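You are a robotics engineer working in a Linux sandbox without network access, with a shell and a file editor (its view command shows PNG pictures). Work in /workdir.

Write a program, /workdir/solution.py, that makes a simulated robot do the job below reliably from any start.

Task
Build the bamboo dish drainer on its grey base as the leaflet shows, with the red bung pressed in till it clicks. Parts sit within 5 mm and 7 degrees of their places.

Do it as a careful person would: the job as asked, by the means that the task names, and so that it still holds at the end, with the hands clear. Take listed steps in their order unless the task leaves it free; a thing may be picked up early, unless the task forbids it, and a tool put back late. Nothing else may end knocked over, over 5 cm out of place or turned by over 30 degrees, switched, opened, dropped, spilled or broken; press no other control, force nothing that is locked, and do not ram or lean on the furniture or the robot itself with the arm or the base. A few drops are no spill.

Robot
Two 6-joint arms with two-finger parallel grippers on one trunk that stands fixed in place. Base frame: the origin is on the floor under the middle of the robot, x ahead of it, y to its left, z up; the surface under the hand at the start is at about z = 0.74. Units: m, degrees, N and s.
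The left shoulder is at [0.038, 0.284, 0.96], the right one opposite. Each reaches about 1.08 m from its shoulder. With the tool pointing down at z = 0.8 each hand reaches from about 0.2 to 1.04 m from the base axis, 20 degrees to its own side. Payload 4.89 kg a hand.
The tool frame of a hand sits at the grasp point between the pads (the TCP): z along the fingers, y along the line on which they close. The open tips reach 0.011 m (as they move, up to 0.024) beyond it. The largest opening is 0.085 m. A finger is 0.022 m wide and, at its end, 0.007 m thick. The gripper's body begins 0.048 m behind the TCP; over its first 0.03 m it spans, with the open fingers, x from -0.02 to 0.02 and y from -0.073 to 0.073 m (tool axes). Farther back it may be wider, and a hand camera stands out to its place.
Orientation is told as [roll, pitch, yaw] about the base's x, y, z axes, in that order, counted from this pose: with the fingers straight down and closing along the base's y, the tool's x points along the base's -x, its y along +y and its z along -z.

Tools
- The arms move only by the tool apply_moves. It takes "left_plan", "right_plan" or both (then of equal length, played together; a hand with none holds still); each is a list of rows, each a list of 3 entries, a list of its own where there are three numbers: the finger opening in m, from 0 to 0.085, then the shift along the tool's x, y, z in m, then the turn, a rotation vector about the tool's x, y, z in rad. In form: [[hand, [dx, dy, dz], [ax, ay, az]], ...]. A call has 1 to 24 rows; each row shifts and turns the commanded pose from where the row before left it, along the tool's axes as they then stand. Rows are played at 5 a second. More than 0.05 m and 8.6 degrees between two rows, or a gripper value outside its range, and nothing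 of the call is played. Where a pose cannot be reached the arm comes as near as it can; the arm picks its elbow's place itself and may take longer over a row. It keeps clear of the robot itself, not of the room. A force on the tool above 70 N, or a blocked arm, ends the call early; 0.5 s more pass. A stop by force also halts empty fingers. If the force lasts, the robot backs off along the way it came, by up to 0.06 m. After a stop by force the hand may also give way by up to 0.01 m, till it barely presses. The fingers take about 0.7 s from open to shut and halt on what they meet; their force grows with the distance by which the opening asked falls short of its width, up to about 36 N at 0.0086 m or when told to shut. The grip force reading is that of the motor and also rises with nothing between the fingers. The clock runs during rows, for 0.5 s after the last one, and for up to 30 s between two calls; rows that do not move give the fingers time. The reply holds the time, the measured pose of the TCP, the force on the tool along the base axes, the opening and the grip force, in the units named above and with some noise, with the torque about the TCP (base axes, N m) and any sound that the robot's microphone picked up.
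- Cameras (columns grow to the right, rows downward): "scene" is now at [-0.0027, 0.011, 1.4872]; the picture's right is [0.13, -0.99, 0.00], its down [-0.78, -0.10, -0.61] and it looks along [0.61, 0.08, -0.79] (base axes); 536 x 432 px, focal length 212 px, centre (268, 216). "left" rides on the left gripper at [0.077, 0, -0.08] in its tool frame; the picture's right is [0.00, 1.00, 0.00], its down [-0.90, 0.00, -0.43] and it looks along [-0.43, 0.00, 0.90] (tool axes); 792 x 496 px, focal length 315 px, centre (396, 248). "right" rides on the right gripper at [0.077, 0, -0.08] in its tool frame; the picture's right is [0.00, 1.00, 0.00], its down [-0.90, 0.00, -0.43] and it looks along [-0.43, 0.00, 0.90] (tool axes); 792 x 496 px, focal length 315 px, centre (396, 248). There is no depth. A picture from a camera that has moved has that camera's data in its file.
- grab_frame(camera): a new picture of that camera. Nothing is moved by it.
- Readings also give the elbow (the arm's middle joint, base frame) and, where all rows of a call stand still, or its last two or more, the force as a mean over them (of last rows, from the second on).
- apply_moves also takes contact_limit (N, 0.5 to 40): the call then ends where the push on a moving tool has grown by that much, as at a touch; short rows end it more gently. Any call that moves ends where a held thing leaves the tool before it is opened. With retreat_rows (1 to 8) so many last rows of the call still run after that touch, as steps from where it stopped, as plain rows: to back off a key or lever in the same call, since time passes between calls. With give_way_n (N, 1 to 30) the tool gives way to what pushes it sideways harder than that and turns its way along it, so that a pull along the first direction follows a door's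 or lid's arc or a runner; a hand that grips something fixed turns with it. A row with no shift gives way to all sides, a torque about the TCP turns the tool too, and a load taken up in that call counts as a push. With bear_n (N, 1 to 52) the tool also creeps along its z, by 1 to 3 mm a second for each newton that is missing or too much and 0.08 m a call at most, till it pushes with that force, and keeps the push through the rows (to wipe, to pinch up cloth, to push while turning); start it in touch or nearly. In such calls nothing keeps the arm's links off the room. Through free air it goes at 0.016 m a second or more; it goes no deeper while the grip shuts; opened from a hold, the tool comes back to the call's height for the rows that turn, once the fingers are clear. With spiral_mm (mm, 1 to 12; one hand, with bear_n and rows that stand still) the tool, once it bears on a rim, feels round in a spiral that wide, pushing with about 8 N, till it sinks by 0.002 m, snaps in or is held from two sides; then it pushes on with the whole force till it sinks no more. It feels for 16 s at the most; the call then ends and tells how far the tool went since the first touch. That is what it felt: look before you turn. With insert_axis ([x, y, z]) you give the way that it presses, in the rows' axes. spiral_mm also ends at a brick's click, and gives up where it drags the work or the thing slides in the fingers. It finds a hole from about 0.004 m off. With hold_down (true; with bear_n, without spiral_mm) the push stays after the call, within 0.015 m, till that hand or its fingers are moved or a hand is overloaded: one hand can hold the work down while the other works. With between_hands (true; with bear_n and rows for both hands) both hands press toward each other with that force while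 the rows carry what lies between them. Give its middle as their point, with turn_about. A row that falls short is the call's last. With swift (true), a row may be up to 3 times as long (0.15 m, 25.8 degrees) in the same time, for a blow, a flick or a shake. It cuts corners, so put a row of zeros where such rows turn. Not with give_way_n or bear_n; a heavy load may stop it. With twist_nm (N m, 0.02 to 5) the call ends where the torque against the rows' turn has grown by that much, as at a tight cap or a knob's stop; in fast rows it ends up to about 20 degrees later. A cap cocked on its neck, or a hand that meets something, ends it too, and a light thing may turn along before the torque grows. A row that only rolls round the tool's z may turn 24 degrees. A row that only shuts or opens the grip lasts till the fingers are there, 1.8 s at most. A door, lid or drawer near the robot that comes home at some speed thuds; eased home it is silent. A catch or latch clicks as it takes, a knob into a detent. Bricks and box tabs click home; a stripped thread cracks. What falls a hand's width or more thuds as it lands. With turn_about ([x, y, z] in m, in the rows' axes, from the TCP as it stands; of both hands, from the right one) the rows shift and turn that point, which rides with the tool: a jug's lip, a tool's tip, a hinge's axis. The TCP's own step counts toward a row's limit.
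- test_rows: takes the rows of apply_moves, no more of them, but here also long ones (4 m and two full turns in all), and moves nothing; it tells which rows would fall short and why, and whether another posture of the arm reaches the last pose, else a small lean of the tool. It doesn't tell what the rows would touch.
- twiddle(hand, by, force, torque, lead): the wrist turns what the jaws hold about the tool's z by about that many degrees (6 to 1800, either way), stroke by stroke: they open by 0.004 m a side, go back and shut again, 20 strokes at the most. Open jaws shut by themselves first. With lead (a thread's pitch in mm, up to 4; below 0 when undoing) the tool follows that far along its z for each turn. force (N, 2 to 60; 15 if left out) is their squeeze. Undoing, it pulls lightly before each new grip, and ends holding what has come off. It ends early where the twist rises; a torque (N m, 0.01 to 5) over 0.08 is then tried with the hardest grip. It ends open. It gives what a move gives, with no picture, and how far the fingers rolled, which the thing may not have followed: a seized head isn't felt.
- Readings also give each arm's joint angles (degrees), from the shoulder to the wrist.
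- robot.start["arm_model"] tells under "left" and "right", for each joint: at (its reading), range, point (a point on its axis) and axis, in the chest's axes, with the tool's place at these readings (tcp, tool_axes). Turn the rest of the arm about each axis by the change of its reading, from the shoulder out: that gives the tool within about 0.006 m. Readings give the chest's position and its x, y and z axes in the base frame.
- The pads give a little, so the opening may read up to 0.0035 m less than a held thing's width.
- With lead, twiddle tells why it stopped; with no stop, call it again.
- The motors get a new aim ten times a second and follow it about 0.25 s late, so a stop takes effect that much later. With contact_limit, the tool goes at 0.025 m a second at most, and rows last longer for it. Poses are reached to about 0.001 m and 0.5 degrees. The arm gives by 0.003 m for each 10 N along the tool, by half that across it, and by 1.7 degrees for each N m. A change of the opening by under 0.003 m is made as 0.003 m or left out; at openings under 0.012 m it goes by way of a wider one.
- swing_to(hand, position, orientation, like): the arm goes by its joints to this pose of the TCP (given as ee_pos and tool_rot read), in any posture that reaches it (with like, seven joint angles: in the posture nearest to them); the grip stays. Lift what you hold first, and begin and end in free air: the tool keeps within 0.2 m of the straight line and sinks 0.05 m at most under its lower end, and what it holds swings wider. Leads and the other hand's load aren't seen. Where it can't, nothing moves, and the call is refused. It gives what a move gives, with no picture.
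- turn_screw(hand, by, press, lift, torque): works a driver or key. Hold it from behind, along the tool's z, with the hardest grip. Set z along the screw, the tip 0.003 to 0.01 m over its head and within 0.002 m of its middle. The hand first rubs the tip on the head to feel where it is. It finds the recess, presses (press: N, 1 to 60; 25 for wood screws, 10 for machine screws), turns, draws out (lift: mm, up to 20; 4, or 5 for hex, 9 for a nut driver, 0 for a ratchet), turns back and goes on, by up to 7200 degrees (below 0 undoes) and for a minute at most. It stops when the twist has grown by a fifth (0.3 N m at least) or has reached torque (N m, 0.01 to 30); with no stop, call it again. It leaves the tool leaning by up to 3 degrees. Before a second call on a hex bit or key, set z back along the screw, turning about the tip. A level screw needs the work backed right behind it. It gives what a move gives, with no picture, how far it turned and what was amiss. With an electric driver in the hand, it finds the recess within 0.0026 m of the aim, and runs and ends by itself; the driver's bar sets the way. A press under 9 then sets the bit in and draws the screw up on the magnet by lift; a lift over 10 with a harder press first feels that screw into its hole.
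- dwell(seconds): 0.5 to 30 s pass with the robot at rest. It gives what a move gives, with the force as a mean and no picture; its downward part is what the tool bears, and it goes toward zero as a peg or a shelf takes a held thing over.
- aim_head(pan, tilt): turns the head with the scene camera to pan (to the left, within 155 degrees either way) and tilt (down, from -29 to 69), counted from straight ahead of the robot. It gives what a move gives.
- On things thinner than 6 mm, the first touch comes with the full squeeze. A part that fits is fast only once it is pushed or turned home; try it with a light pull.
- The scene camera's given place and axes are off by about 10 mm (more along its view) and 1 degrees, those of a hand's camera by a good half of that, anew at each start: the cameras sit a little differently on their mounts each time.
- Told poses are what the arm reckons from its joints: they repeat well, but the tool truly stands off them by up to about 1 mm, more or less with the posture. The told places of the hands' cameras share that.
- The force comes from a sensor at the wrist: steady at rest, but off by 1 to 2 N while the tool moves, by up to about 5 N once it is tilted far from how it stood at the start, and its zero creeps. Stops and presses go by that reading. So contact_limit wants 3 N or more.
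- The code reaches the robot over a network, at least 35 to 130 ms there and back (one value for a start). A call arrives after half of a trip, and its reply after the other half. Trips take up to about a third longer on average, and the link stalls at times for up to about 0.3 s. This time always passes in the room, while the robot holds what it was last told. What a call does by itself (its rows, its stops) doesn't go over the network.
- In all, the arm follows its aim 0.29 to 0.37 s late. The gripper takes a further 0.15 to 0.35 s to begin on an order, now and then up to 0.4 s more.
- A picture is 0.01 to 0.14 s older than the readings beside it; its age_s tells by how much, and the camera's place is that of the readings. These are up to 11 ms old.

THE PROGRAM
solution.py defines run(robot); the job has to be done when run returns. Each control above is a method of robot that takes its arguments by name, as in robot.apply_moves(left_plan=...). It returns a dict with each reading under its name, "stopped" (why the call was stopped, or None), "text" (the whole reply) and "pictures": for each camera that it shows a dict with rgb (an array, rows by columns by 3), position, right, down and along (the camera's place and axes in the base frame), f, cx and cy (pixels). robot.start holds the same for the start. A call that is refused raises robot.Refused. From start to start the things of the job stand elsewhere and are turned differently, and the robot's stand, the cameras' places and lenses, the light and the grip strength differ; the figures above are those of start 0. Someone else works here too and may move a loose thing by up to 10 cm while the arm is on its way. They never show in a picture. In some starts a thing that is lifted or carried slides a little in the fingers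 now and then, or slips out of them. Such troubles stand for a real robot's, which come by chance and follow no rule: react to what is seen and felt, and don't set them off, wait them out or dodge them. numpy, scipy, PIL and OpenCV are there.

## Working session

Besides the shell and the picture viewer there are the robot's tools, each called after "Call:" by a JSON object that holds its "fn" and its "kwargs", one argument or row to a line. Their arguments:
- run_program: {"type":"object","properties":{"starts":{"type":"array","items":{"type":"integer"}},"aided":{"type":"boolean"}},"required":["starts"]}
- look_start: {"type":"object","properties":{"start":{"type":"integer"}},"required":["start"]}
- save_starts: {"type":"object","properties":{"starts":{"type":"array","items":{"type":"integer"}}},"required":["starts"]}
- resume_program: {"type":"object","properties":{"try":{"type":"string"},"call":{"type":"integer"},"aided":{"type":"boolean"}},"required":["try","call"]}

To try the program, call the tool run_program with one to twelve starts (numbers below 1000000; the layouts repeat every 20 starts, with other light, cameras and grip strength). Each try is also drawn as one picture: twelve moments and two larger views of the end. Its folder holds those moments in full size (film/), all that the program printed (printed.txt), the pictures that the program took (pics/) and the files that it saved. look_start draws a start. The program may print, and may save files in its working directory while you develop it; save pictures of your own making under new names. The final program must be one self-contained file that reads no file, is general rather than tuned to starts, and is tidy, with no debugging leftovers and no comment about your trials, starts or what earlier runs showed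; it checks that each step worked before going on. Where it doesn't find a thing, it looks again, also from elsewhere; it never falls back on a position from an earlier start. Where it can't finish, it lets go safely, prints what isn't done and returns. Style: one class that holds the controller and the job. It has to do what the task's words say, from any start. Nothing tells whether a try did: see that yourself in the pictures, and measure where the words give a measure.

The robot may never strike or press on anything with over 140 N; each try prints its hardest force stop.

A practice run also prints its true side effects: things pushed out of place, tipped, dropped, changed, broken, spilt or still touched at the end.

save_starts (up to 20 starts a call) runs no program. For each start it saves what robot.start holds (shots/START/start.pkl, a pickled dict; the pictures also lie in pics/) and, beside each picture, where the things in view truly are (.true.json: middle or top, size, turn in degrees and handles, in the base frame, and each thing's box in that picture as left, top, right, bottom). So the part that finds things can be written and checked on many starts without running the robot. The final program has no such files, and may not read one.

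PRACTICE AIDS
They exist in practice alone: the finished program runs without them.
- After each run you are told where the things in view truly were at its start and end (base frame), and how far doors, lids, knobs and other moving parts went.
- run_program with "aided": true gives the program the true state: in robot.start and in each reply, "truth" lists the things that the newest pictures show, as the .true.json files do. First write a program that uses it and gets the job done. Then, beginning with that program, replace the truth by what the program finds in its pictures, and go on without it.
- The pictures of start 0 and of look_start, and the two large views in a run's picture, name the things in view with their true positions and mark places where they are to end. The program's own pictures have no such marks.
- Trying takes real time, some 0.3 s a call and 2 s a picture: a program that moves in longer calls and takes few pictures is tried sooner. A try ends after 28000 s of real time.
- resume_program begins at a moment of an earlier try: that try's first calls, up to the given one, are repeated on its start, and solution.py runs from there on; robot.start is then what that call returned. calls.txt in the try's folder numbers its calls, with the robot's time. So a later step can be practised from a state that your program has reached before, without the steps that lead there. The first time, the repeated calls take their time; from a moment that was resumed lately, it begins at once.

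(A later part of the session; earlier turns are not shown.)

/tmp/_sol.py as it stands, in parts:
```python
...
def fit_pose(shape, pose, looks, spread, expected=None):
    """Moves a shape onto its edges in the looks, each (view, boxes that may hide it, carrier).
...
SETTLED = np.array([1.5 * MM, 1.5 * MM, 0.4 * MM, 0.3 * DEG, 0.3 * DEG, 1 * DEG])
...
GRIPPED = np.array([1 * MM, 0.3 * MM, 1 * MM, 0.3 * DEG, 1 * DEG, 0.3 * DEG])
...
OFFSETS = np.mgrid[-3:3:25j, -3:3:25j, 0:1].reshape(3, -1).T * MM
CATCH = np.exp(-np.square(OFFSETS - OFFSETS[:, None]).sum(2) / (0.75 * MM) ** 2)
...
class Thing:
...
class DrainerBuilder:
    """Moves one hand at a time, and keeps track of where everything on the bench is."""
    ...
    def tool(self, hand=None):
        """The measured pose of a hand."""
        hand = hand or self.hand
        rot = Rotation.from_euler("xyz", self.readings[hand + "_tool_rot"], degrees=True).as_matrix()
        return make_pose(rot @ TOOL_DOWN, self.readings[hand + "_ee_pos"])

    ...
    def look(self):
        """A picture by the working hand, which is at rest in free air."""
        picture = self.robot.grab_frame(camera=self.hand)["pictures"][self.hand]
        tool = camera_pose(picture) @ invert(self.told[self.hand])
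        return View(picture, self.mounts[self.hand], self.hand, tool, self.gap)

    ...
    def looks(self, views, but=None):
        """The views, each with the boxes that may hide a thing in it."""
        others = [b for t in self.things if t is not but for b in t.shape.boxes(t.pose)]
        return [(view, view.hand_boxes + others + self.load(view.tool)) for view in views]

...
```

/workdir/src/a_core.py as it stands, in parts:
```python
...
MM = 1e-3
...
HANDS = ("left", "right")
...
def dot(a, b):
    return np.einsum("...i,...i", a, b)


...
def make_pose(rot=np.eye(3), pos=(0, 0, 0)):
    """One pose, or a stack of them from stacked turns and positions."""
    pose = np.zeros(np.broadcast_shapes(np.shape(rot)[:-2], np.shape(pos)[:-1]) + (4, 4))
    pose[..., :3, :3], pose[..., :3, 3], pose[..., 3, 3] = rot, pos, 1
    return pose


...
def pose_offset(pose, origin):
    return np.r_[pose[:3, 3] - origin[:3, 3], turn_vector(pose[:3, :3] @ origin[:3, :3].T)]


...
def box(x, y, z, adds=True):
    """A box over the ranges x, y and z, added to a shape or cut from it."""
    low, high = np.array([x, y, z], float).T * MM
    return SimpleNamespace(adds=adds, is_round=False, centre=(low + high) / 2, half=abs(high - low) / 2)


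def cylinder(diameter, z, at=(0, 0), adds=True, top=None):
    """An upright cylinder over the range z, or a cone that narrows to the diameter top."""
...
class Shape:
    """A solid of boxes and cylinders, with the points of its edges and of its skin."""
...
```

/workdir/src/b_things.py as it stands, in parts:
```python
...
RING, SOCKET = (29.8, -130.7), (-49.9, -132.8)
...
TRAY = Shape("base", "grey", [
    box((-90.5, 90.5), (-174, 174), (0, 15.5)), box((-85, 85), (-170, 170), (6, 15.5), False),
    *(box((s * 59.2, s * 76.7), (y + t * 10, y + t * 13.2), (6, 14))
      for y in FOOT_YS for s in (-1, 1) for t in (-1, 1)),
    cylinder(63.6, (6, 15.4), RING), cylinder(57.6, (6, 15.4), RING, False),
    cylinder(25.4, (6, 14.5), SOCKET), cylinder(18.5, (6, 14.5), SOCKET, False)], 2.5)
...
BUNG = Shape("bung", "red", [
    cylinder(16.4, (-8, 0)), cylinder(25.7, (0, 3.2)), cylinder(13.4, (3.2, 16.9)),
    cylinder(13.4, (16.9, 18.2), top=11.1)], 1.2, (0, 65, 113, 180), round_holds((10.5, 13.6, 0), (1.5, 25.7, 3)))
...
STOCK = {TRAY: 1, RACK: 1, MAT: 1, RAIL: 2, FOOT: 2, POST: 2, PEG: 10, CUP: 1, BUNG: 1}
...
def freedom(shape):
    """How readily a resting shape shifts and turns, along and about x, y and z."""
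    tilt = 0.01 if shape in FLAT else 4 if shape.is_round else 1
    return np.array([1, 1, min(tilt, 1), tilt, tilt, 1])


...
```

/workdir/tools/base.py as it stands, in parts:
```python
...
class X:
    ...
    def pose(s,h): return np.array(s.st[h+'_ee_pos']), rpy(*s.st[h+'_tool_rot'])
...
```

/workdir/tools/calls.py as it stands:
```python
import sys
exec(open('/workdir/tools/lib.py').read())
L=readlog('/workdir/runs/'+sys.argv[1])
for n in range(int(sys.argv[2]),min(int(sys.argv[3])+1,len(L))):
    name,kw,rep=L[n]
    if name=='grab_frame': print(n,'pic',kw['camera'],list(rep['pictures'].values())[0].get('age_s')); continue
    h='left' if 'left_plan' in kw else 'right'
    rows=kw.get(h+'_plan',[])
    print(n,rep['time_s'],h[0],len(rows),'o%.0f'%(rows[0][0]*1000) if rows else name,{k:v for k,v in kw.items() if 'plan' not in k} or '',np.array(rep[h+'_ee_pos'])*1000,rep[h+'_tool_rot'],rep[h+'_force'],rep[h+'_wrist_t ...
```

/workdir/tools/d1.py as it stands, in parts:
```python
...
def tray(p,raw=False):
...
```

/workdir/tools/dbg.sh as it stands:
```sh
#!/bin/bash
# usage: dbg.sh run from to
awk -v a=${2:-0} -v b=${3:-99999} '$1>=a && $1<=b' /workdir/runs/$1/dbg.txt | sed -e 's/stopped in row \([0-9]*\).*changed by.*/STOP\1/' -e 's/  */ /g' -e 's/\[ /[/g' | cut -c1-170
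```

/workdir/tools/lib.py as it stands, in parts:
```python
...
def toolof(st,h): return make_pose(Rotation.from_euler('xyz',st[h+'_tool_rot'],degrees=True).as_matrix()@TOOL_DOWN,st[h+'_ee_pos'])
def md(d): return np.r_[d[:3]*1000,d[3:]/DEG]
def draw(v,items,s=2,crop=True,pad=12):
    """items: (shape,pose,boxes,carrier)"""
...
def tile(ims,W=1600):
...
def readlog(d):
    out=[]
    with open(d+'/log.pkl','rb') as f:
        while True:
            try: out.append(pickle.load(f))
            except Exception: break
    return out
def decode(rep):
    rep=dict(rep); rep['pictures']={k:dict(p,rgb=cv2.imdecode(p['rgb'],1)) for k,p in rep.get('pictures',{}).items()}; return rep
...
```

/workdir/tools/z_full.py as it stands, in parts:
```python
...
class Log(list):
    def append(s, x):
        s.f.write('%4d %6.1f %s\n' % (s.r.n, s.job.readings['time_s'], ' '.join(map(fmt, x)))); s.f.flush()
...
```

View /workdir/runs/010_start4/film.png

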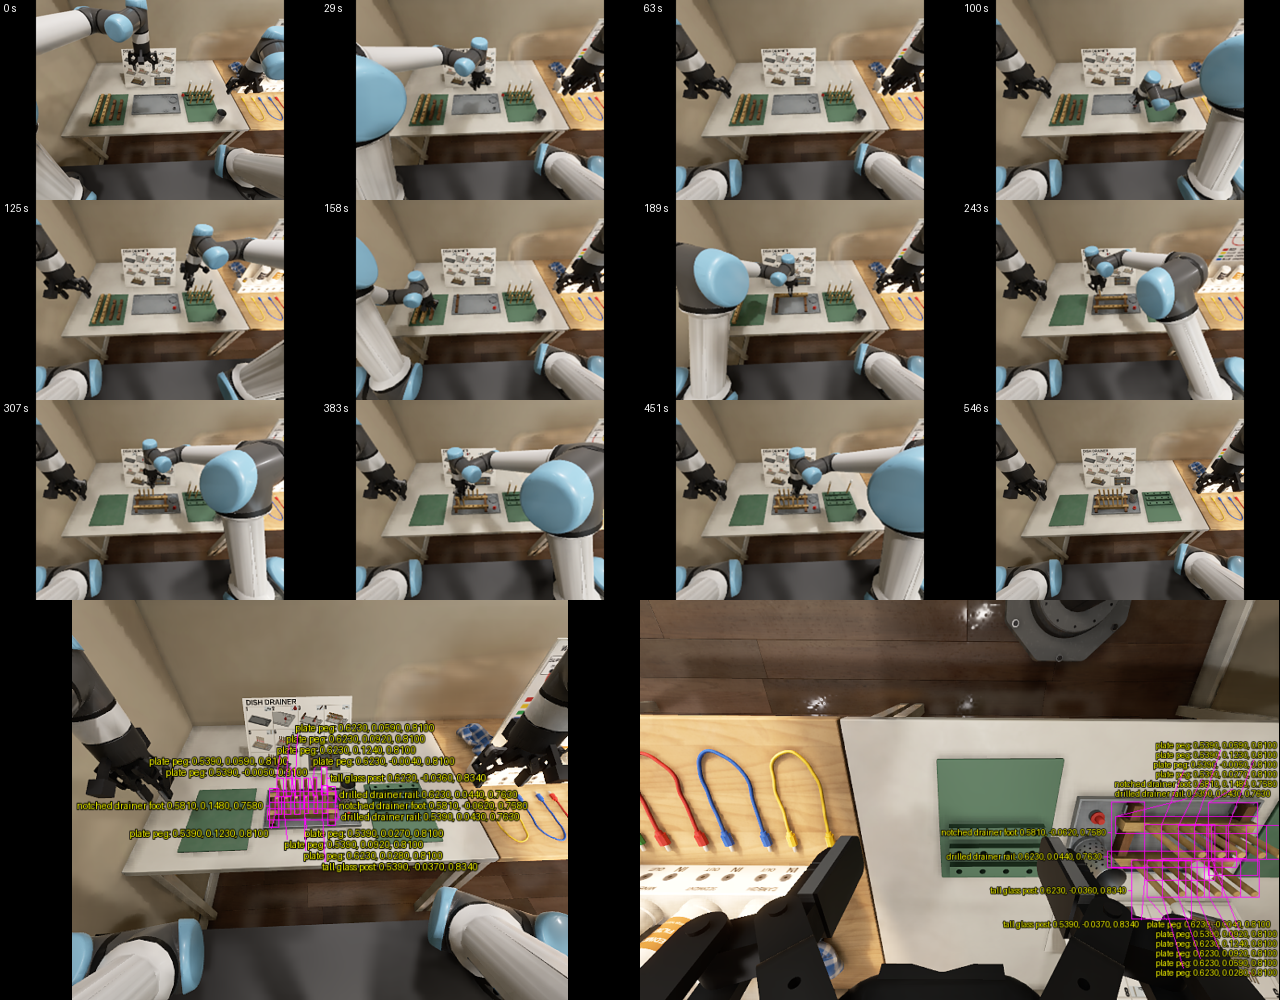

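```bash
cd /workdir; cp solution.py tools/good_010.py; tools/dbg.sh 010_start4 | grep -v "review" | head -150
```

```text
 20 42.2 mat 0.91 758 [549.34 343.05 740.09][-0. -0. 1.] left
 20 42.2 rail 0.98 1451 [549.91 369.14 761.15][0. -0. 1.] left
 20 42.2 rail 0.97 1341 [549.95 421.48 761.07][0. -0.04 1. ] left
 20 42.2 foot 0.97 713 [529.57 265.29 759.8 ][0. 0.01 1. ] left
 20 42.2 foot 0.97 700 [529.74 317.12 759.51][-0. 0.01 1. ] left
 27 73.6 rack 0.81 2137 [553.15 -319.73 740.08][-0. -0. 1.] right
 27 73.6 peg 1.00 289 [563.07 -344.72 799.32][-0. 0. 1.] right
 27 73.6 peg 1.00 289 [562.72 -294.62 798.74][-0.01 -0.01 1. ] right
 27 73.6 peg 1.00 285 [562.06 -244.6 798.65][-0. -0. 1.] right
 27 73.6 peg 0.99 289 [610.62 -294.19 798.6 ][-0. 0. 1.] right
 27 73.6 peg 1.00 273 [611.22 -344.27 798.07][-0. 0. 1.] right
 27 73.6 peg 0.98 285 [611.9 -394.44 797.65][0. 0.01 1. ] right
 27 73.6 post 0.93 305 [660.04 -393.64 821.86][0.01 0.01 1. ] right
 27 73.6 peg 0.97 284 [563.9 -394.87 797.81][-0. 0. 1.] right
 27 73.6 peg 0.94 290 [610.29 -244.08 798.76][-0.01 -0. 1. ] right
 27 73.6 peg 0.96 272 [658.59 -293.57 797.45][0. 0. 1.] right
 27 73.6 peg 0.92 287 [659.11 -343.75 798.5 ][-0.01 0.01 1. ] right
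 27 73.6 post 0.95 253 [658.26 -243.52 823.13][-0. 0. 1.] right
 27 73.6 cup 0.86 636 [419.9 -399.31 793.82][-0. 0. 1.] right
 27 73.6 bung 0.86 374 [646.85 -204.91 755.08][-0.02 0.02 1. ] right
 27 73.6 plan bung right c4.3 w14 open [28, 28] at [646.85 -204.91 756.58] | lean 15 roll -81 | lean 15 roll 30
 36 100.7 grip bung 0.76 96 [-1.52 -0.02 3.6 -0.02 -0.34 0. ]
 37 105.2 press 7 [0.91 0.54 4.43 0.15 -0.37 0.01] [-0.4, -0.4, 0.7] STOP15
 38 108.3 err [0.84 0.78 9.03 0.21 -0.53 0.08]
 38 108.3 press 32 [1.11 0.94 -1.97 0.23 -0.58 0.08] [-2.2, 1.0, 20.4] snap None
 40 111.8 err [-0.99 -1.28 -9.63 -0.08 0.49 -0.02]
 40 111.8 TROUBLE the arm has fallen short of its aim
 47 125.4 plan foot 1 left c1.0 w18 open [32, 32] at [529.57 265.29 760.08] | lean 0 roll 2 | lean 0 roll 14
 55 143.1 grip foot 0.93 200 [-0.06 0.04 0.34 0.04 0.32 0.2 ]
 56 147.8 press 7 [0.22 0.21 -0.51 -0.07 0.18 -0.1 ] [0.4, 0.3, 0.8] None
 59 150.9 plan foot 2 left c0.0 w18 open [32, 32] at [529.74 317.12 760.08] | lean 0 roll -4 | lean 0 roll 32
 66 163.4 grip foot 0.93 195 [-0.21 0.05 0.18 0. 0.11 -0.06]
 67 168.1 press 7 [0.18 -0.47 -0.46 0.07 0.07 -0.13] [-0.2, 0.5, 3.3] None
 70 171.6 plan far rail left c0.1 w20 open [34, 34] at [549.91 369.14 761.08] | lean 0 roll -10 | lean 0 roll -68
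 77 188.7 grip rail 0.98 261 [-0.58 -0.01 0.29 -0.02 -0.3 0.03]
 78 193.4 press 7 [0.78 0.03 -0.33 0.1 -0.06 0.34] [-0.4, 0.2, 2.7] None
 81 196.5 plan near rail left c0.1 w20 open [34, 34] at [549.95 421.48 761.08] | lean 0 roll -16 | lean 0 roll -64
 88 211.6 grip rail 0.97 265 [-0.23 -0.02 0.55 -0.01 -0.4 0.09]
 89 216.3 press 7 [0.59 -0.14 -0.68 -0.6 -0.05 -0.06] [0.6, 0.1, 2.6] None
 92 219.4 plan far peg 1 right c1.0 w12 open [26, 26] at [561.95 -244.96 798.19] | lean 0 roll 7 | lean 0 roll -4
 100 236.0 grip peg 0.84 75 [-0.5 -0.17 -0.3 0.17 -1.16 0. ]
 101 240.8 press 7 [-0.05 0.01 -0.55 -0.15 -0.07 0.02] [-0.4, -0.5, 4.5] None
 104 244.5 plan far peg 2 right c0.0 w12 open [26, 26] at [562.72 -294.62 798.38] | lean 0 roll 4 | lean 0 roll 28
 111 259.4 grip peg 0.83 79 [-0.17 -0.15 -0.17 0.15 -0.84 0. ]
 112 264.1 press 7 [-0.02 0.26 -0.36 -0.07 -0.09 -0.11] [-0.2, -0.2, 3.1] None
 115 267.6 plan far peg 3 right c0.0 w12 open [26, 26] at [563.07 -344.72 798.38] | lean 0 roll 7 | lean 0 roll 30
 122 282.7 grip peg 0.82 77 [-0.47 -0.07 -0.32 0.17 -0.59 0. ]
 123 287.5 press 7 [0.98 -0.61 -0.41 0.03 0.18 -0.21] [-0.6, -0.5, 4.3] None
 126 291.2 plan far peg 4 right c0.0 w12 open [26, 26] at [563.9 -394.87 798.38] | lean 0 roll 2 | lean 0 roll 32
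 133 306.4 grip peg 0.82 75 [0.17 -0.17 0.08 0.2 -0.83 0. ]
 134 311.2 press 7 [0.4 0.42 -0.7 0.03 -0.09 -0.22] [-0.5, -0.4, 2.8] None
 137 314.7 plan far peg 5 right c0.0 w12 open [26, 26] at [609.97 -244.37 798.08] | lean 0 roll -1 | lean 0 roll 35
 144 328.3 grip peg 0.83 78 [-0.5 -0.12 -0.89 0.14 -1.42 0. ]
 145 333.1 press 7 [0.41 -0.32 0.03 0.26 -0.26 -0.09] [-1.0, -0.5, 4.6] None
 148 336.8 plan near peg 1 right c0.0 w12 open [26, 26] at [610.62 -294.19 798.38] | lean 0 roll 3 | lean 0 roll 7
 155 350.0 grip peg 0.81 78 [-0.62 -0.2 -0.32 0.24 -0.79 0. ]
 156 354.8 press 7 [0.24 -0.08 -0.42 0.15 -0.03 0.01] [-0.7, -0.8, 5.4] None
 159 358.5 plan near peg 2 right c0.0 w12 open [26, 26] at [611.22 -344.27 798.38] | lean 0 roll -1 | lean 0 roll 24
 166 372.9 grip peg 0.73 77 [-0.21 -0.13 -0.17 0.26 -0.72 0. ]
 167 376.6 press 7 [1.17 0.28 15.83 -0.02 -0.36 -0.17] [-0.3, -0.1, 1.2] STOP11
 168 379.7 press 10 [0.57 -0.02 -0.37 -0.07 0.14 -0.18] [-1.1, -0.6, 6.4] None
 171 383.4 plan near peg 3 right c0.0 w12 open [26, 26] at [611.9 -394.44 798.38] | lean 0 roll -6 | lean 0 roll 26
 178 399.1 grip peg 0.79 78 [-0.24 -0.12 -0.14 0.25 -1.08 0. ]
 179 403.8 press 7 [0.61 -0.24 -0.19 -0.11 0.17 -0.29] [-0.7, -0.5, 5.4] None
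 182 407.5 plan near peg 4 right c0.0 w12 open [26, 26] at [658.59 -293.57 798.38] | lean 0 roll -36 | lean 0 roll 29
 190 425.2 grip peg 0.75 78 [-0.28 -0.05 -0.04 0.15 -1.07 0. ]
 191 430.0 press 7 [0.3 -0.52 -0.39 -0.05 -0.1 0.04] [-0.7, -0.6, 4.3] None
 194 433.7 plan near peg 5 right c0.0 w12 open [26, 26] at [659.11 -343.75 798.38] | lean 0 roll -38 | lean 0 roll 31
 202 452.1 grip peg 0.84 78 [-0.12 -0.08 -0.09 0.13 -0.91 0. ]
 203 456.8 press 7 [-0.1 0.22 -0.41 -0.22 -0.09 -0.12] [-0.3, -0.7, 4.3] None
 206 460.5 plan far post right c0.0 w17 open [31, 31] at [658.93 -244.2 823.08] | lean 0 roll -3 | lean 0 roll 7
 213 474.7 grip post 0.90 118 [-0.14 -0.28 -0.01 0.29 -0.07 0. ]
 214 479.4 press 7 [-0.02 -0.12 -0.51 0.11 -0.17 0.16] [-0.1, -0.3, 3.5] None
 217 482.7 plan near post right c0.0 w17 open [31, 31] at [660.31 -393.03 823.09] | lean 0 roll -4 | lean 0 roll 4
 224 495.9 grip post 0.90 118 [-0.94 -0.08 -0.33 0.02 -1.01 0. ]
 225 500.6 press 7 [-0.13 0.28 -0.19 -0.03 -0.18 -0.1 ] [-0.3, -0.2, 4.7] None
 228 504.3 plan cup right c0.0 w56 open [70, 70] at [419.9 -399.31 796.08] | lean 0 roll 4 | lean 0 roll -1
 235 522.4 grip cup 0.68 240 [-0.03 -0.02 -0.02 0.05 -0.03 0. ]
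 236 527.2 press 7 [0.03 -0.21 0.09 -0.17 0. 0.03] [-0.4, -0.8, 3.9] None
```

```bash
cd /workdir; for r in 2 5 19; do echo == $r; tools/dbg.sh 010_start$r | grep -E "press|err|TROUBLE|grip bung|follow|plan bung|STAGE" | awk '!/press 7/ || /STOP/'; done; python3 tools/calls.py 010_start4 34 42
```

```text
== 2
 27 72.6 plan bung right c1.2 w14 open [28, 28] at [696.24 -140.65 747.54] | lean 0 roll 37 | lean 0 roll -13
 34 92.5 grip bung 0.80 74 [0.21 0.03 0.29 0.03 0.76 -0. ]
 35 96.0 press 7 [-0.52 -0.32 8.57 0.15 -0.13 0.23] [-0.2, -0.2, -0.1] STOP10
 36 97.3 press 10 [-0.52 -0.22 8.67 0.13 -0.03 0.23] [0.0, 0.6, -0.3] STOP4
 37 100.2 press 7 [-0.42 -0.32 8.47 0.15 -0.13 0.23] [-1.1, -0.7, 1.8] STOP12
 38 101.6 press 10 [-0.12 -0.32 8.37 0.15 -0.13 0.23] [-0.2, 0.2, 0.4] STOP4
 39 104.5 press 7 [-0.32 -0.42 8.27 0.13 -0.03 0.23] [-0.7, 0.2, 0.2] STOP11
 40 105.7 press 10 [0.18 0.18 8.07 0.13 -0.03 0.23] [0.1, 0.0, 0.3] STOP3
 41 109.1 press 7 [-0.12 -0.02 6.97 -0.16 -0.11 -0.28] [-1.1, -2.7, 0.7] STOP14
 42 112.2 err [-0.18 -0.44 10.17 -0.29 0.07 -0.24]
 42 112.2 press 32 [-0.22 0.08 -0.83 -0.31 0.06 -0.28] [-8.1, -6.6, 25.7] snap None
 44 115.6 err [0.35 1.17 -10.38 0.01 0. 0. ]
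 44 115.6 TROUBLE the arm has fallen short of its aim
 82 193.2 press 7 [0.89 0.11 8.7 0.06 -0.07 0.13] [1.2, -1.6, -0.2] STOP13
 83 196.4 press 10 [0.99 -0.29 -0.6 0.26 -0.07 0.13] [0.2, -1.1, 4.1] None
 106 244.6 press 7 [-0.62 0.74 14.98 0.39 -0.15 -0.03] [-0.2, -0.2, 1.3] STOP13
 107 246.8 press 10 [-0.42 0.94 14.98 0.39 -0.15 -0.03] [-0.1, -0.3, 1.9] STOP8
 108 249.7 press 7 [-0.42 -0.36 14.98 0.39 -0.15 -0.03] [-0.4, -0.1, 1.4] STOP12
 109 251.8 press 10 [-0.22 -0.26 14.98 0.39 -0.15 -0.03] [-0.2, -0.3, 2.1] STOP8
 110 254.8 press 7 [0.08 -0.16 14.88 -0.1 -0.18 0.04] [0.0, 0.1, 1.6] STOP12
 111 257.0 press 10 [0.28 0.34 14.68 -0.1 -0.18 0.04] [-0.3, 0.2, 1.9] STOP8
 112 259.9 press 7 [-0.12 0.24 14.78 -0.1 -0.18 0.04] [-0.7, 0.5, 2.1] STOP12
 113 262.1 press 10 [0.08 0.44 14.68 -0.1 -0.18 0.04] [-0.2, 0.6, 2.6] STOP8
 114 265.1 press 7 [-0.02 -0.56 14.78 -0.1 -0.18 0.04] [-0.7, 0.5, 1.3] STOP12
 115 267.3 press 10 [0.18 -0.36 14.68 -0.1 -0.18 0.04] [-0.3, 1.1, 1.7] STOP8
 120 273.7 press 7 [-1.07 -0.81 15.22 0.17 0.36 0.05] [-0.5, 0.5, 1.2] STOP12
 121 275.8 press 10 [-0.97 -0.71 15.12 0.2 0.26 0.05] [0.0, 0.7, 1.9] STOP8
 177 392.4 press 7 [0.43 -0.19 13.59 0.21 -0.17 0.02] [0.8, 0.4, -0.1] STOP12
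 178 395.5 press 10 [0.23 0.01 -0.81 0.28 -0.24 0.02] [-0.4, -0.4, 4.1] None
 255 553.6 press 7 [0.27 -0.1 0.95 0.15 -0.23 -0.14] [0.2, -0.5, 1.0] STOP16
== 5
 27 75.6 plan bung right c1.2 w14 open [28, 28] at [471.15 -237.53 756.14] | lean 0 roll 6 | lean 0 roll 5
 34 95.2 grip bung 0.80 81 [-0.14 -0.07 0.42 -0.03 0.53 0. ]
 35 98.7 press 7 [0.05 -0.54 9.01 -0.2 -0.05 -0.06] [0.0, 0.7, 0.3] STOP10
 36 101.6 press 7 [-0.15 0.36 8.81 -0.2 -0.05 -0.06] [0.3, 0.4, 0.1] STOP11
 37 104.1 press 10 [-0.15 -0.94 6.91 -0.03 0.05 -0.16] [-0.3, -3.0, 1.9] STOP9
 38 107.4 press 7 [-0.25 0.86 8.61 0.02 -0.04 -0.06] [0.3, 1.4, 0.4] STOP13
 39 109.5 press 10 [-0.15 -0.84 7.71 -0.11 -0. -0.16] [0.0, -2.5, 1.2] STOP7
 40 112.7 press 7 [0.35 0.86 8.41 0.11 0.01 -0.16] [0.2, -0.5, 0.5] STOP13
 41 115.1 press 10 [0.15 -0.74 8.61 -0.08 0.14 -0.16] [-1.8, -3.2, 3.2] STOP9
 42 118.2 press 7 [0.25 0.76 7.91 0.11 0.01 -0.16] [0.2, -0.7, 0.9] STOP12
 43 120.7 press 10 [-0.05 -0.54 7.81 -0.16 0.09 -0.16] [-0.7, -4.0, 2.0] STOP9
 45 122.3 grip bung 0.82 81 [0.08 -0.01 -0.02 -0.03 0.6 0. ]
 46 125.7 press 7 [0.3 1.74 8.83 -0. 0.06 -0.11] [-0.1, 0.3, 1.6] STOP12
 47 128.1 press 10 [0.4 1.84 8.83 -0.09 0.01 -0.11] [-0.1, 0.4, 1.3] STOP8
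 48 131.4 press 7 [0.1 -0.86 7.43 -0.36 0.08 -0.11] [-0.5, -3.3, 1.6] STOP13
 49 134.7 err [0.27 -0.65 11.13 -0.22 -0.1 -0. ]
 49 134.7 press 32 [0.3 -0.56 0.13 -0.26 -0.09 -0.01] [-6.9, -6.8, 25.3] snap None
 51 138.4 err [-0.25 1.21 -11.23 0.53 0.08 -0.09]
 51 138.4 TROUBLE the arm has fallen short of its aim
 190 440.4 press 7 [0.62 0.13 13.68 0.06 0.19 -0.01] [0.1, 0.6, -0.1] STOP12
 191 443.6 press 10 [0.42 -0.07 -0.52 0.01 0.1 -0.01] [-0.3, 0.2, 4.7] None
== 19
 27 72.3 plan bung right c1.2 w14 open [28, 28] at [699.8 -198.09 748.03] | lean 0 roll -7 | lean 0 roll 2
 34 94.3 grip bung 0.81 75 [0.05 0.04 0.38 0.01 0.62 -0. ]
 35 98.6 press 7 [0.28 -0.03 6.12 0.17 0.08 -0.19] [0.2, 1.0, 1.7] STOP15
 36 101.7 err [0.19 0.18 10.52 0.06 0.02 -0.17]
 36 101.7 press 32 [0.28 0.17 -0.48 0.08 0.03 -0.19] [-6.0, -3.5, 25.9] snap None
 38 105.5 err [-0.43 0.15 -11.23 0.08 0.04 0. ]
 38 105.5 TROUBLE the arm has fallen short of its aim
 124 278.6 press 7 [-0.01 -0.29 0.06 0.11 -0.2 0.26] [0.3, 0.3, 1.2] STOP16
 146 323.0 press 7 [0.09 0.07 -0.03 -0.28 0. -0.15] [0.3, 0.0, 1.1] STOP16
34 99.8 r 24 o0  [ 526.7 -129.7  814.2] [0.2, -15.1, 44.9] [-1.1, -0.4, -0.6] [0.06, -0.19, -0.01] g13.6 37.9  
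35 100.7 r 1 o0  [ 526.8 -129.8  814.3] [0.2, -15.1, 44.8] [-0.9, -0.6, -0.6] [0.09, -0.17, 0.0] g14.0 37.9  
36 pic right 0.039
37 105.2 r 16 o0 {'contact_limit': 7} [ 525.3 -129.4  792.1] [-0.2, -15.1, 45.0] [-0.4, -0.4, 0.7] [0.11, -0.21, 0.01] g14.0 38.1 stopped in row 15  
38 108.3 r 12 o0 {'contact_limit': 32} [ 525.5 -129.   785.7] [-0.3, -15.3, 45.1] [-2.2, 1.0, 20.4] [0.17, -0.13, 0.03] g13.6 37.1  {'heard': 'snap'}
39 110.1 r 1 o28  [ 525.5 -129.1  785.8] [-0.3, -15.3, 45.1] [-0.6, -0.6, -0.6] [0.08, -0.12, 0.03] g27.6 0.0  
40 111.8 r 5 o28  [ 524.4 -130.2  806.1] [0.0, -14.9, 45.0] [-1.1, -0.3, -0.9] [0.06, -0.19, -0.02] g27.6 0.0  
41 114.0 r 7 o28  [ 524.5 -129.6  856.2] [0.1, -14.9, 45.0] [-0.8, -0.5, -0.9] [0.06, -0.15, 0.0] g27.6 0.0  
42 118.4 r 18 o85  [ 496.9 -100.4  996.9] [0.0, -5.0, -52.3] [0.4, 0.2, -0.6] [-0.04, 0.04, 0.01] g85.3 0.0  
```

```bash
cd /workdir; for r in 2 4 5 19; do echo == $r; tools/dbg.sh 010_start$r | grep review | awk '$5<0.62 && $6>=30' | head -40; done
```

```text
== 2
 34 92.5 review base 0.45 379 [-1.18 -1.32 0. -0. 0. 0.4 ]
 203 443.0 review peg 0.58 35 [0.19 0.03 0.01 -0.04 -0.07 -0. ]
 254 548.6 review base 0.49 246 [-0.41 -0.08 0. -0. -0. 0.07]
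 258 556.8 review base 0.40 266 [-0.05 -0.16 0. -0. -0. 0.08]
== 4
 36 100.7 review base 0.50 677 [-1.76 -2.63 0. -0. -0. 0.39]
 59 150.9 review base 0.57 218 [-0.1 0.45 -0. -0. -0. 0.06]
 88 211.6 review base 0.61 262 [-0.22 1.26 0. 0. -0. -0.12]
 126 291.2 review peg 0.61 54 [0.26 -0.46 0. 0.12 0.12 0. ]
 182 407.5 review peg 0.60 52 [-0.04 -0.38 0.01 0.17 0.31 0. ]
 235 522.4 review base 0.41 193 [-0.89 0.55 0. -0. -0. 0.43]
 239 530.9 review cup 0.60 193 [-1.89 -0.94 -0.36 -0.6 0.85 0. ]
== 5
 45 122.3 review base 0.60 341 [-0.11 0.2 0. 0. 0. -0.01]
 194 447.5 review peg 0.54 40 [0.13 -0.21 0.06 -0.2 -0.06 -0. ]
 245 562.2 review base 0.49 242 [-0.26 0.03 0. 0. -0. 0.07]
 249 571.2 review base 0.49 270 [0.05 0.09 -0. -0. -0. -0.03]
== 19
 75 179.7 review base 0.58 296 [-0.44 -0.53 0. -0. 0. -0.08]
 86 201.7 review base 0.59 276 [0.25 -0.36 0. 0. -0. -0.08]
 171 370.6 review peg 0.59 39 [-0.16 -0.52 0.04 0.69 -0.12 0. ]
 233 500.2 review base 0.46 214 [0.11 0.21 0. -0. -0. -0.01]
 237 508.7 review base 0.48 241 [-0.22 -0.12 -0. -0. -0. -0.01]
```

```bash
cd /workdir; tools/dbg.sh 010_start2 96 126; python3 tools/calls.py 010_start2 104 124
```

```text
 97 222.4 review base 0.66 279 [0.07 -0.13 0. 0. -0. 0.1 ]
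 97 222.4 review rail 0.98 380 [0.44 0.03 -0.53 0.25 -0.07 -0.02]
 97 222.4 plan far peg 1 right c1.6 w12 open [26, 26] at [539.44 -305.43 797.84] | lean 15 roll 3 | lean 15 roll -26
 100 229.4 review peg 0.97 97 [-0.36 -0.61 0.06 0.13 -0.36 0. ]
 105 240.5 grip peg 0.85 85 [-0.63 -0.07 -0.17 0.08 -0.42 -0.02]
 105 240.5 review base 0.95 289 [-0.32 -0.52 -0. -0. 0. 0.1 ]
 105 240.5 review foot 0.98 79 [0.15 0.92 -0.06 -0.03 0.04 -0.21]
 105 240.5 review rail 1.00 448 [0.11 1.12 -0.31 0.01 0.06 -0.05]
 106 244.6 press 7 [-0.62 0.74 14.98 0.39 -0.15 -0.03] [-0.2, -0.2, 1.3] STOP13
 107 246.8 press 10 [-0.42 0.94 14.98 0.39 -0.15 -0.03] [-0.1, -0.3, 1.9] STOP8
 108 249.7 press 7 [-0.42 -0.36 14.98 0.39 -0.15 -0.03] [-0.4, -0.1, 1.4] STOP12
 109 251.8 press 10 [-0.22 -0.26 14.98 0.39 -0.15 -0.03] [-0.2, -0.3, 2.1] STOP8
 110 254.8 press 7 [0.08 -0.16 14.88 -0.1 -0.18 0.04] [0.0, 0.1, 1.6] STOP12
 111 257.0 press 10 [0.28 0.34 14.68 -0.1 -0.18 0.04] [-0.3, 0.2, 1.9] STOP8
 112 259.9 press 7 [-0.12 0.24 14.78 -0.1 -0.18 0.04] [-0.7, 0.5, 2.1] STOP12
 113 262.1 press 10 [0.08 0.44 14.68 -0.1 -0.18 0.04] [-0.2, 0.6, 2.6] STOP8
 114 265.1 press 7 [-0.02 -0.56 14.78 -0.1 -0.18 0.04] [-0.7, 0.5, 1.3] STOP12
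 115 267.3 press 10 [0.18 -0.36 14.68 -0.1 -0.18 0.04] [-0.3, 1.1, 1.7] STOP8
 117 268.8 grip peg 0.82 85 [1.57 0.03 -0.78 -0.08 3. 0.03]
 117 268.8 review base 0.97 248 [0.25 -0.28 0. -0. -0. 0.03]
 117 268.8 review foot 0.95 97 [0. 0.2 -0.03 0. 0.01 0.01]
 117 268.8 review rail 1.00 400 [-0.67 0.08 0.21 -0.05 0. 0.15]
 119 270.3 grip peg 0.87 85 [-0.01 -0.02 0.01 0.06 0.15 -0.02]
 119 270.3 review base 0.97 254 [-0.23 0.17 -0. -0. 0. -0.01]
 119 270.3 review foot 0.98 78 [-0.14 -0.11 -0.01 0. -0.01 0.03]
 119 270.3 review rail 1.00 414 [0.16 0.04 -0.21 0.03 0.01 0.05]
 120 273.7 press 7 [-1.07 -0.81 15.22 0.17 0.36 0.05] [-0.5, 0.5, 1.2] STOP12
 121 275.8 press 10 [-0.97 -0.71 15.12 0.2 0.26 0.05] [0.0, 0.7, 1.9] STOP8
 122 279.7 press 7 [1.13 -0.21 -0.58 0.13 0.14 0.02] [-1.4, -0.4, 3.8] None
 125 282.9 review base 0.98 260 [-0.1 -0.12 0. -0. 0. -0.02]
 125 282.9 review foot 0.98 81 [-0.16 0.02 0.01 0. 0. -0.01]
 125 282.9 review rail 1.00 407 [-0.38 -0.03 0.11 -0. -0.02 -0.04]
 125 282.9 review peg 0.81 96 [-0.97 -0.16 -0.42 0.13 -0.37 -0. ]
 125 282.9 plan far peg 2 right c0.3 w12 open [26, 26] at [539.84 -255.5 797.84] | lean 0 roll 7 | lean 0 roll 22
104 240.5 r 23 o0  [619.1 223.  901.2] [0.6, -15.2, 14.8] [-0.1, 0.5, 0.6] [-0.07, 0.02, -0.02] g12.0 33.2  
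105 pic right 0.041
106 244.6 r 16 o0 {'contact_limit': 7} [619.2 224.  875.7] [0.6, -14.8, 14.7] [-0.2, -0.2, 1.3] [0.04, -0.11, -0.01] g12.0 33.0 stopped in row 13  
107 246.8 r 12 o0 {'contact_limit': 10} [619.4 224.2 875.7] [0.6, -14.8, 14.7] [-0.1, -0.3, 1.9] [0.06, -0.11, -0.01] g12.0 32.3 stopped in row 8 ( 
108 249.7 r 16 o0 {'contact_limit': 7} [619.4 222.9 875.7] [0.6, -14.8, 14.7] [-0.4, -0.1, 1.4] [0.02, -0.14, -0.01] g12.0 32.8 stopped in row 12  
109 251.8 r 12 o0 {'contact_limit': 10} [619.6 223.  875.7] [0.6, -14.8, 14.7] [-0.2, -0.3, 2.1] [0.06, -0.13, -0.01] g12.0 32.4 stopped in row 8 ( 
110 254.8 r 16 o0 {'contact_limit': 7} [619.9 223.1 875.6] [0.1, -14.7, 14.9] [0.0, 0.1, 1.6] [-0.01, -0.12, -0.02] g12.0 32.9 stopped in row 12  
111 257.0 r 12 o0 {'contact_limit': 10} [620.1 223.6 875.4] [0.1, -14.7, 14.9] [-0.3, 0.2, 1.9] [-0.03, -0.18, -0.03] g12.0 32.5 stopped in row 8 ( 
112 259.9 r 16 o0 {'contact_limit': 7} [619.7 223.5 875.5] [0.1, -14.7, 14.9] [-0.7, 0.5, 2.1] [-0.09, -0.1, -0.02] g12.0 33.0 stopped in row 12  
113 262.1 r 12 o0 {'contact_limit': 10} [619.9 223.7 875.4] [0.1, -14.7, 14.9] [-0.2, 0.6, 2.6] [-0.06, -0.12, -0.03] g12.0 33.2 stopped in row 8 ( 
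114 265.1 r 16 o0 {'contact_limit': 7} [619.8 222.7 875.5] [0.1, -14.7, 14.9] [-0.7, 0.5, 1.3] [-0.06, -0.16, -0.04] g12.0 32.8 stopped in row 12  
115 267.3 r 12 o0 {'contact_limit': 10} [620.  222.9 875.4] [0.1, -14.7, 14.9] [-0.3, 1.1, 1.7] [-0.09, -0.18, -0.06] g12.0 32.7 stopped in row 8 ( 
116 268.8 r 4 o0  [620.1 222.1 884.3] [0.1, -14.6, 14.9] [-0.9, 0.4, -0.5] [-0.05, -0.14, -0.05] g12.0 32.7  
117 pic right 0.037
118 270.3 r 3 o0  [617.5 222.5 891.4] [0.5, -17.4, 14.8] [-0.3, 0.4, -0.2] [-0.05, -0.05, -0.03] g12.0 32.4  
119 pic right 0.028
120 273.7 r 16 o0 {'contact_limit': 7} [616.9 222.2 875.4] [0.5, -17.4, 14.8] [-0.5, 0.5, 1.2] [-0.04, -0.13, -0.03] g12.0 33.3 stopped in row 12  
121 275.8 r 12 o0 {'contact_limit': 10} [617.  222.3 875.3] [0.5, -17.5, 14.8] [0.0, 0.7, 1.9] [-0.06, -0.1, -0.04] g12.0 32.5 stopped in row 8 ( 
122 279.7 r 16 o0 {'contact_limit': 7} [619.1 222.8 859.6] [0.4, -17.6, 14.8] [-1.4, -0.4, 3.8] [-0.03, -0.14, -0.01] g12.0 32.7  
123 281.0 r 1 o26  [619.2 222.7 857.4] [0.4, -17.6, 14.8] [-0.2, 0.6, 0.1] [-0.07, -0.04, -0.03] g26.4 0.3  
124 282.9 r 6 o26  [618.8 222.7 898.7] [0.4, -17.6, 14.8] [-1.0, 0.3, -0.4] [-0.04, -0.17, -0.05] g26.4 0.0  
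```

```bash
cd /workdir; cat > /tmp/q.py <<'E'
exec(open('/workdir/tools/lib.py').read())
for seq in ([(-.42,.94),(-.22,-.26),(.28,.34),(.08,.44),(.18,-.36),(-.97,-.71),(1.13,-.21)],[(-.52,-.22),(-.12,-.32),(.18,.18),(-.12,-.02)],[(.05,-.54),(-.15,-.94),(-.15,-.84),(.15,-.74),(-.05,-.54),(.4,1.84),(.1,-.86)]):
  chances = 1 / (1 + dot(OFFSETS, OFFSETS) / (1.3 * MM) ** 2) ** 2
  for m in seq:
    print(OFFSETS[(CATCH @ chances).argmax()][:2]*1000, m)
    miss=OFFSETS[:,:2]-np.array(m)*MM
    chances *= 1 - 0.8 * np.exp(-dot(miss, miss) / (0.6 * MM) ** 2)
  print()
L=readlog('runs/010_start2')
for n in range(106,116):
    rows=np.array([r[1] for r in L[n][1]['right_plan']]); R=toolof(L[n][2],'right')[:3,:3]
    print(n,(rows@R.T)[:4].round(5).__mul__(1000).tolist(), L[n][2]['stopped'])
E
python3 /tmp/q.py | cut -c1-420
```

```text
[0. 0.] (-0.42, 0.94)
[ 0.   -0.25] (-0.22, -0.26)
[0.5 0. ] (0.28, 0.34)
[ 0.25 -0.5 ] (0.08, 0.44)
[ 0.5 -0.5] (0.18, -0.36)
[-1.   -0.25] (-0.97, -0.71)
[ 1.   -0.25] (1.13, -0.21)

[0. 0.] (-0.52, -0.22)
[0.25 0.  ] (-0.12, -0.32)
[0.25 0.25] (0.18, 0.18)
[0.   0.75] (-0.12, -0.02)

[0. 0.] (0.05, -0.54)
[0.   0.25] (-0.15, -0.94)
[0.   0.25] (-0.15, -0.84)
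[0.  0.5] (0.15, -0.74)
[0.  0.5] (-0.05, -0.54)
[0.  0.5] (0.4, 1.84)
[0.  0.5] (0.1, -0.86)

106 [[0.0, 0.0, 0.0], [-0.13999999999999999, 0.5199999999999999, 0.0], [0.05, 0.13999999999999999, -20.45], [0.0, 0.0, 0.0]] stopped in row 13 (right hand): the force on the tool changed by as much as was asked; the commanded pose now lies on the row's line, as far along as the tool got
107 [[0.0, 0.0, -0.43], [0.0, 0.0, -0.79], [0.0, 0.01, -1.02], [0.0, 0.01, -1.21]] stopped in row 8 (right hand): the force on the tool changed by as much as was asked; the commanded pose now lies on the row's line, as far along as the tool got
108 [[-0.01, -0.02, 3.52], [0.25999999999999995, -0.69, -0.0], [-0.0, -0.0, 0.0], [-0.0, 0.0, 0.0]] stopped in row 12 (right hand): the force on the tool changed by as much as was asked; the commanded pose now lies on the row's line, as far along as the tool got
109 [[0.0, 0.0, -0.43], [0.0, 0.0, -0.79], [0.0, 0.01, -1.02], [0.0, 0.01, -1.21]] stopped in row 8 (right hand): the force on the tool changed by as much as was asked; the commanded pose now lies on the row's line, as far along as the tool got
110 [[-0.01, 0.01, 3.52], [0.66, 0.27, 0.0], [-0.0, -0.0, -0.0], [-0.0, -0.0, -0.0]] stopped in row 12 (right hand): the force on the tool changed by as much as was asked; the commanded pose now lies on the row's line, as far along as the tool got
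111 [[0.0, -0.0, -0.43], [0.0, -0.0, -0.79], [0.0, -0.0, -1.02], [0.0, -0.0, -1.21]] stopped in row 8 (right hand): the force on the tool changed by as much as was asked; the commanded pose now lies on the row's line, as far along as the tool got
112 [[-0.01, 0.01, 3.82], [-0.09000000000000001, -0.57, 0.0], [0.0, 0.0, 0.0], [0.0, 0.0, 0.0]] stopped in row 12 (right hand): the force on the tool changed by as much as was asked; the commanded pose now lies on the row's line, as far along as the tool got
113 [[0.0, -0.0, -0.43], [0.0, -0.0, -0.78], [0.0, -0.0, -1.01], [0.0, -0.0, -1.2]] stopped in row 8 (right hand): the force on the tool changed by as much as was asked; the commanded pose now lies on the row's line, as far along as the tool got
114 [[-0.01, 0.01, 3.82], [0.38, -0.44, 0.0], [0.0, 0.0, 0.0], [0.0, 0.0, 0.0]] stopped in row 12 (right hand): the force on the tool changed by as much as was asked; the commanded pose now lies on the row's line, as far along as the tool got
115 [[0.0, -0.0, -0.43], [0.0, -0.0, -0.78], [0.0, -0.0, -1.01], [0.0, -0.0, -1.2]] stopped in row 8 (right hand): the force on the tool changed by as much as was asked; the commanded pose now lies on the row's line, as far along as the tool got
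```

```bash
cd /workdir; cat >> tools/lib.py <<'E'
SHAPES={s.name:s for s in STOCK}
def jobat(L,n):
    """the job's state just before the picture of call n, and that view"""
    rep=decode(L[n][2]); sn=rep['snap']; m=n
    while 'time_s' not in L[m][2] or L[m][0]=='grab_frame': m-=1
    job=DrainerBuilder(SimpleNamespace(start=decode(L[0][2]))); job.readings=L[m][2]
    job.mounts,job.told,job.bench,job.hand=sn['mounts'],sn['told'],sn['bench'],sn['hand']
    job.aims={h:job.tool(h) for h in HANDS}
    job.things=[Thing(SHAPES[a],p.copy()) for a,p in sn['things']]; job.tray=job.things[0]
    job.held=Thing(SHAPES[sn['held'][0]],sn['held'][1].copy()) if sn['held'] else None
    job.robot=SimpleNamespace(grab_frame=lambda camera: rep)
    return job,job.look()
E
cat > /tmp/q.py <<'E'
exec(open('/workdir/tools/lib.py').read())
ims=[]
for r,n in ((2,34),(4,36),(5,34),(19,34)):
    L=readlog('runs/010_start%d'%r); job,v=jobat(L,n)
    lk=job.looks([v],job.tray)
    f=fit_pose(TRAY,job.tray.pose,lk,SETTLED*freedom(TRAY)); print(r,f.share,md(pose_offset(f.pose,job.tray.pose)))
    im=draw(v,[(TRAY,f.pose,lk[0][1],np.eye(4)),(BUNG,job.held.pose,v.hand_boxes,v.tool)],s=1,crop=False)
    ims.append(im)
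cv2.imwrite('v/a.png',tile(ims,1584))
E
python3 /tmp/q.py
```

```text
2 0.4515890340660772 [-1.18 -1.31  0.   -0.    0.    0.4 ]
4 0.49598238422801066 [-1.76 -2.63  0.   -0.   -0.    0.39]
5 0.6225545662342022 [-0.76 -0.41  0.    0.    0.    0.23]
19 0.7548244705444525 [-0.89  1.05  0.   -0.    0.    0.12]
```

View /workdir/v/a.png

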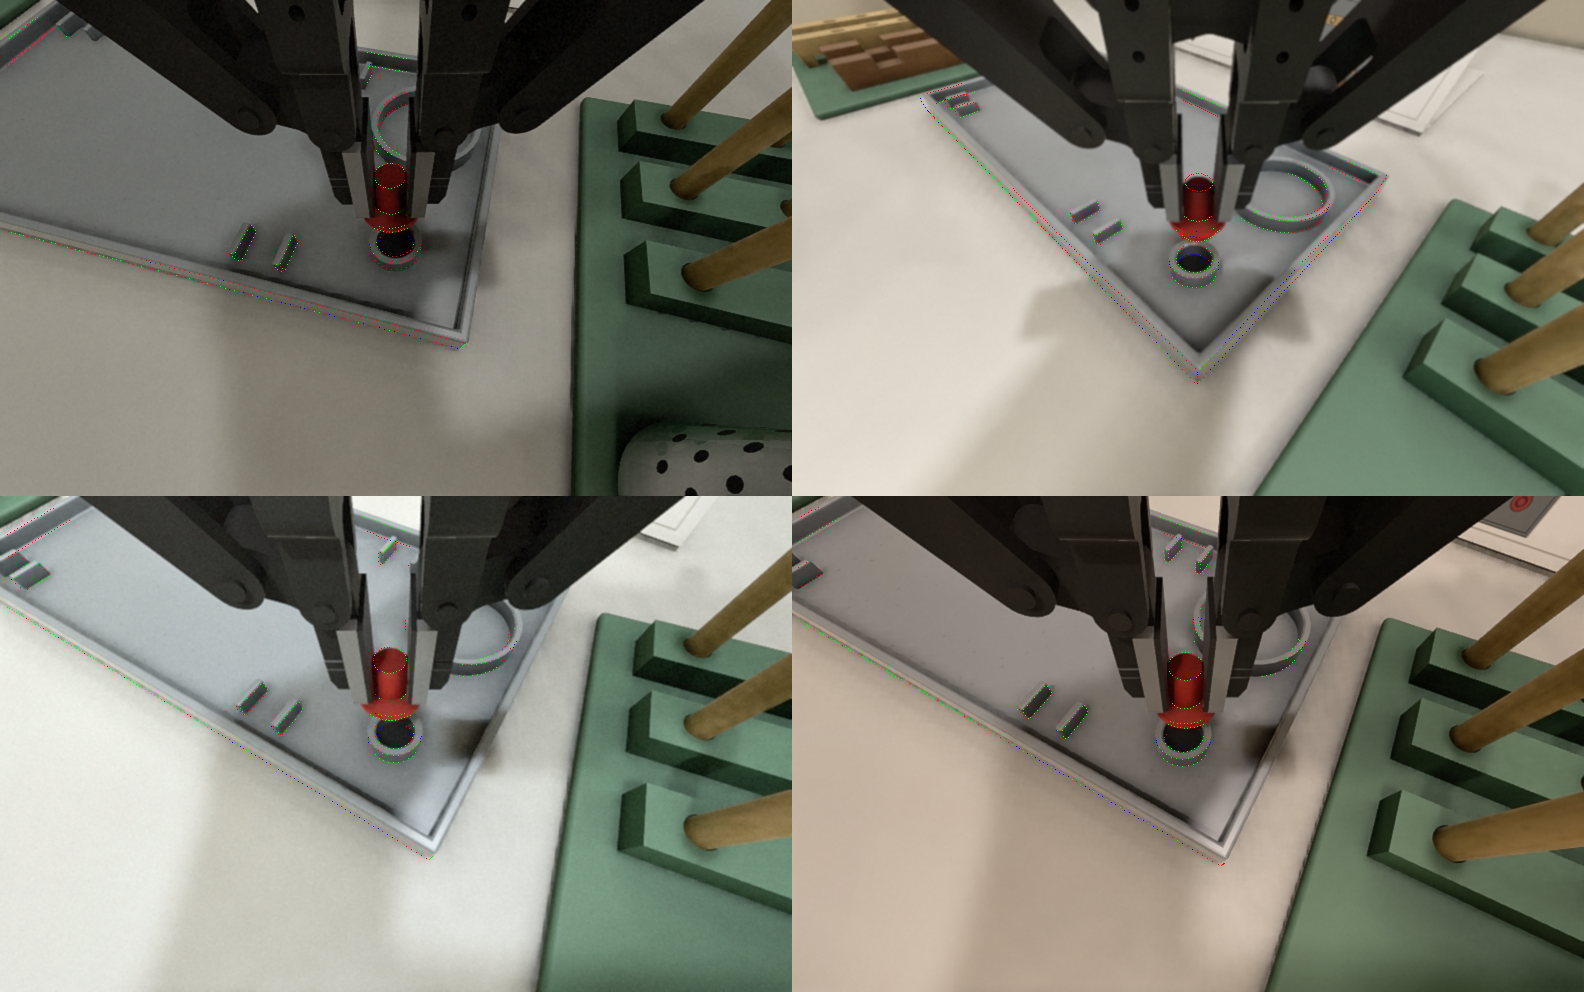

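```bash
cd /workdir; cat > /tmp/q.py <<'E'
exec(open('/workdir/tools/lib.py').read())
SOCK=Shape("socket","grey",[box((-25,25),(-25,25),(0,6)),cylinder(25.4,(6,14.5)),cylinder(18.5,(6,14.5),adds=False)],1.2)
SOCK.edges=tuple(e[np.hypot(*SOCK.edges[0][:,:2].T)<.02] for e in SOCK.edges)
ims=[]
for r,n in ((2,34),(4,36),(5,34),(5,45),(19,34)):
    L=readlog('runs/010_start%d'%r); job,v=jobat(L,n)
    lk=job.looks([v],job.tray)
    f=fit_pose(TRAY,job.tray.pose,lk,SETTLED*freedom(TRAY))
    p0=f.pose@make_pose(pos=np.r_[SOCKET,0]*MM); pc=job.tray.pose@make_pose(pos=np.r_[SOCKET,0]*MM)
    g=fit_pose(SOCK,p0,lk,np.array([2e-3,2e-3,1e-5,1e-4,1e-4,1e-4]))
    g2=fit_pose(SOCK,p0,lk,np.array([2e-3,2e-3,1e-3,1e-4,1e-4,1e-4]))
    print(r,'%.2f'%g.share,g.count,md(pose_offset(g.pose,p0))[:3],md(pose_offset(g2.pose,p0))[:3],'calib',md(pose_offset(pc,p0))[:3])
    ims.append(draw(v,[(SOCK,g.pose,lk[0][1],np.eye(4)),(BUNG,fit_pose(BUNG,job.held.pose,[(v,v.hand_boxes,v.tool)],GRIPPED).pose,v.hand_boxes,v.tool)],s=4))
cv2.imwrite('v/a.png',tile(ims,1700))
E
python3 /tmp/q.py
```

```text
2 0.72 88 [-0.76 -0.28 -0.  ] [-0.74 -0.28 -0.04] calib [ 0.26  1.66 -0.  ]
4 0.72 124 [-0.19 -0.15 -0.  ] [-0.03  0.   -0.32] calib [ 0.86  2.96 -0.  ]
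5 0.72 96 [ 0.26 -0.29 -0.  ] [ 0.28 -0.28 -0.03] calib [ 0.22  0.61 -0.  ]
5 0.92 66 [ 0.34 -0.38 -0.  ] [ 0.34 -0.38 -0.  ] calib [ 0.15 -0.21 -0.  ]
19 0.77 82 [ 0.07  0.02 -0.  ] [ 0.09  0.03 -0.06] calib [ 0.61 -0.94 -0.  ]
```

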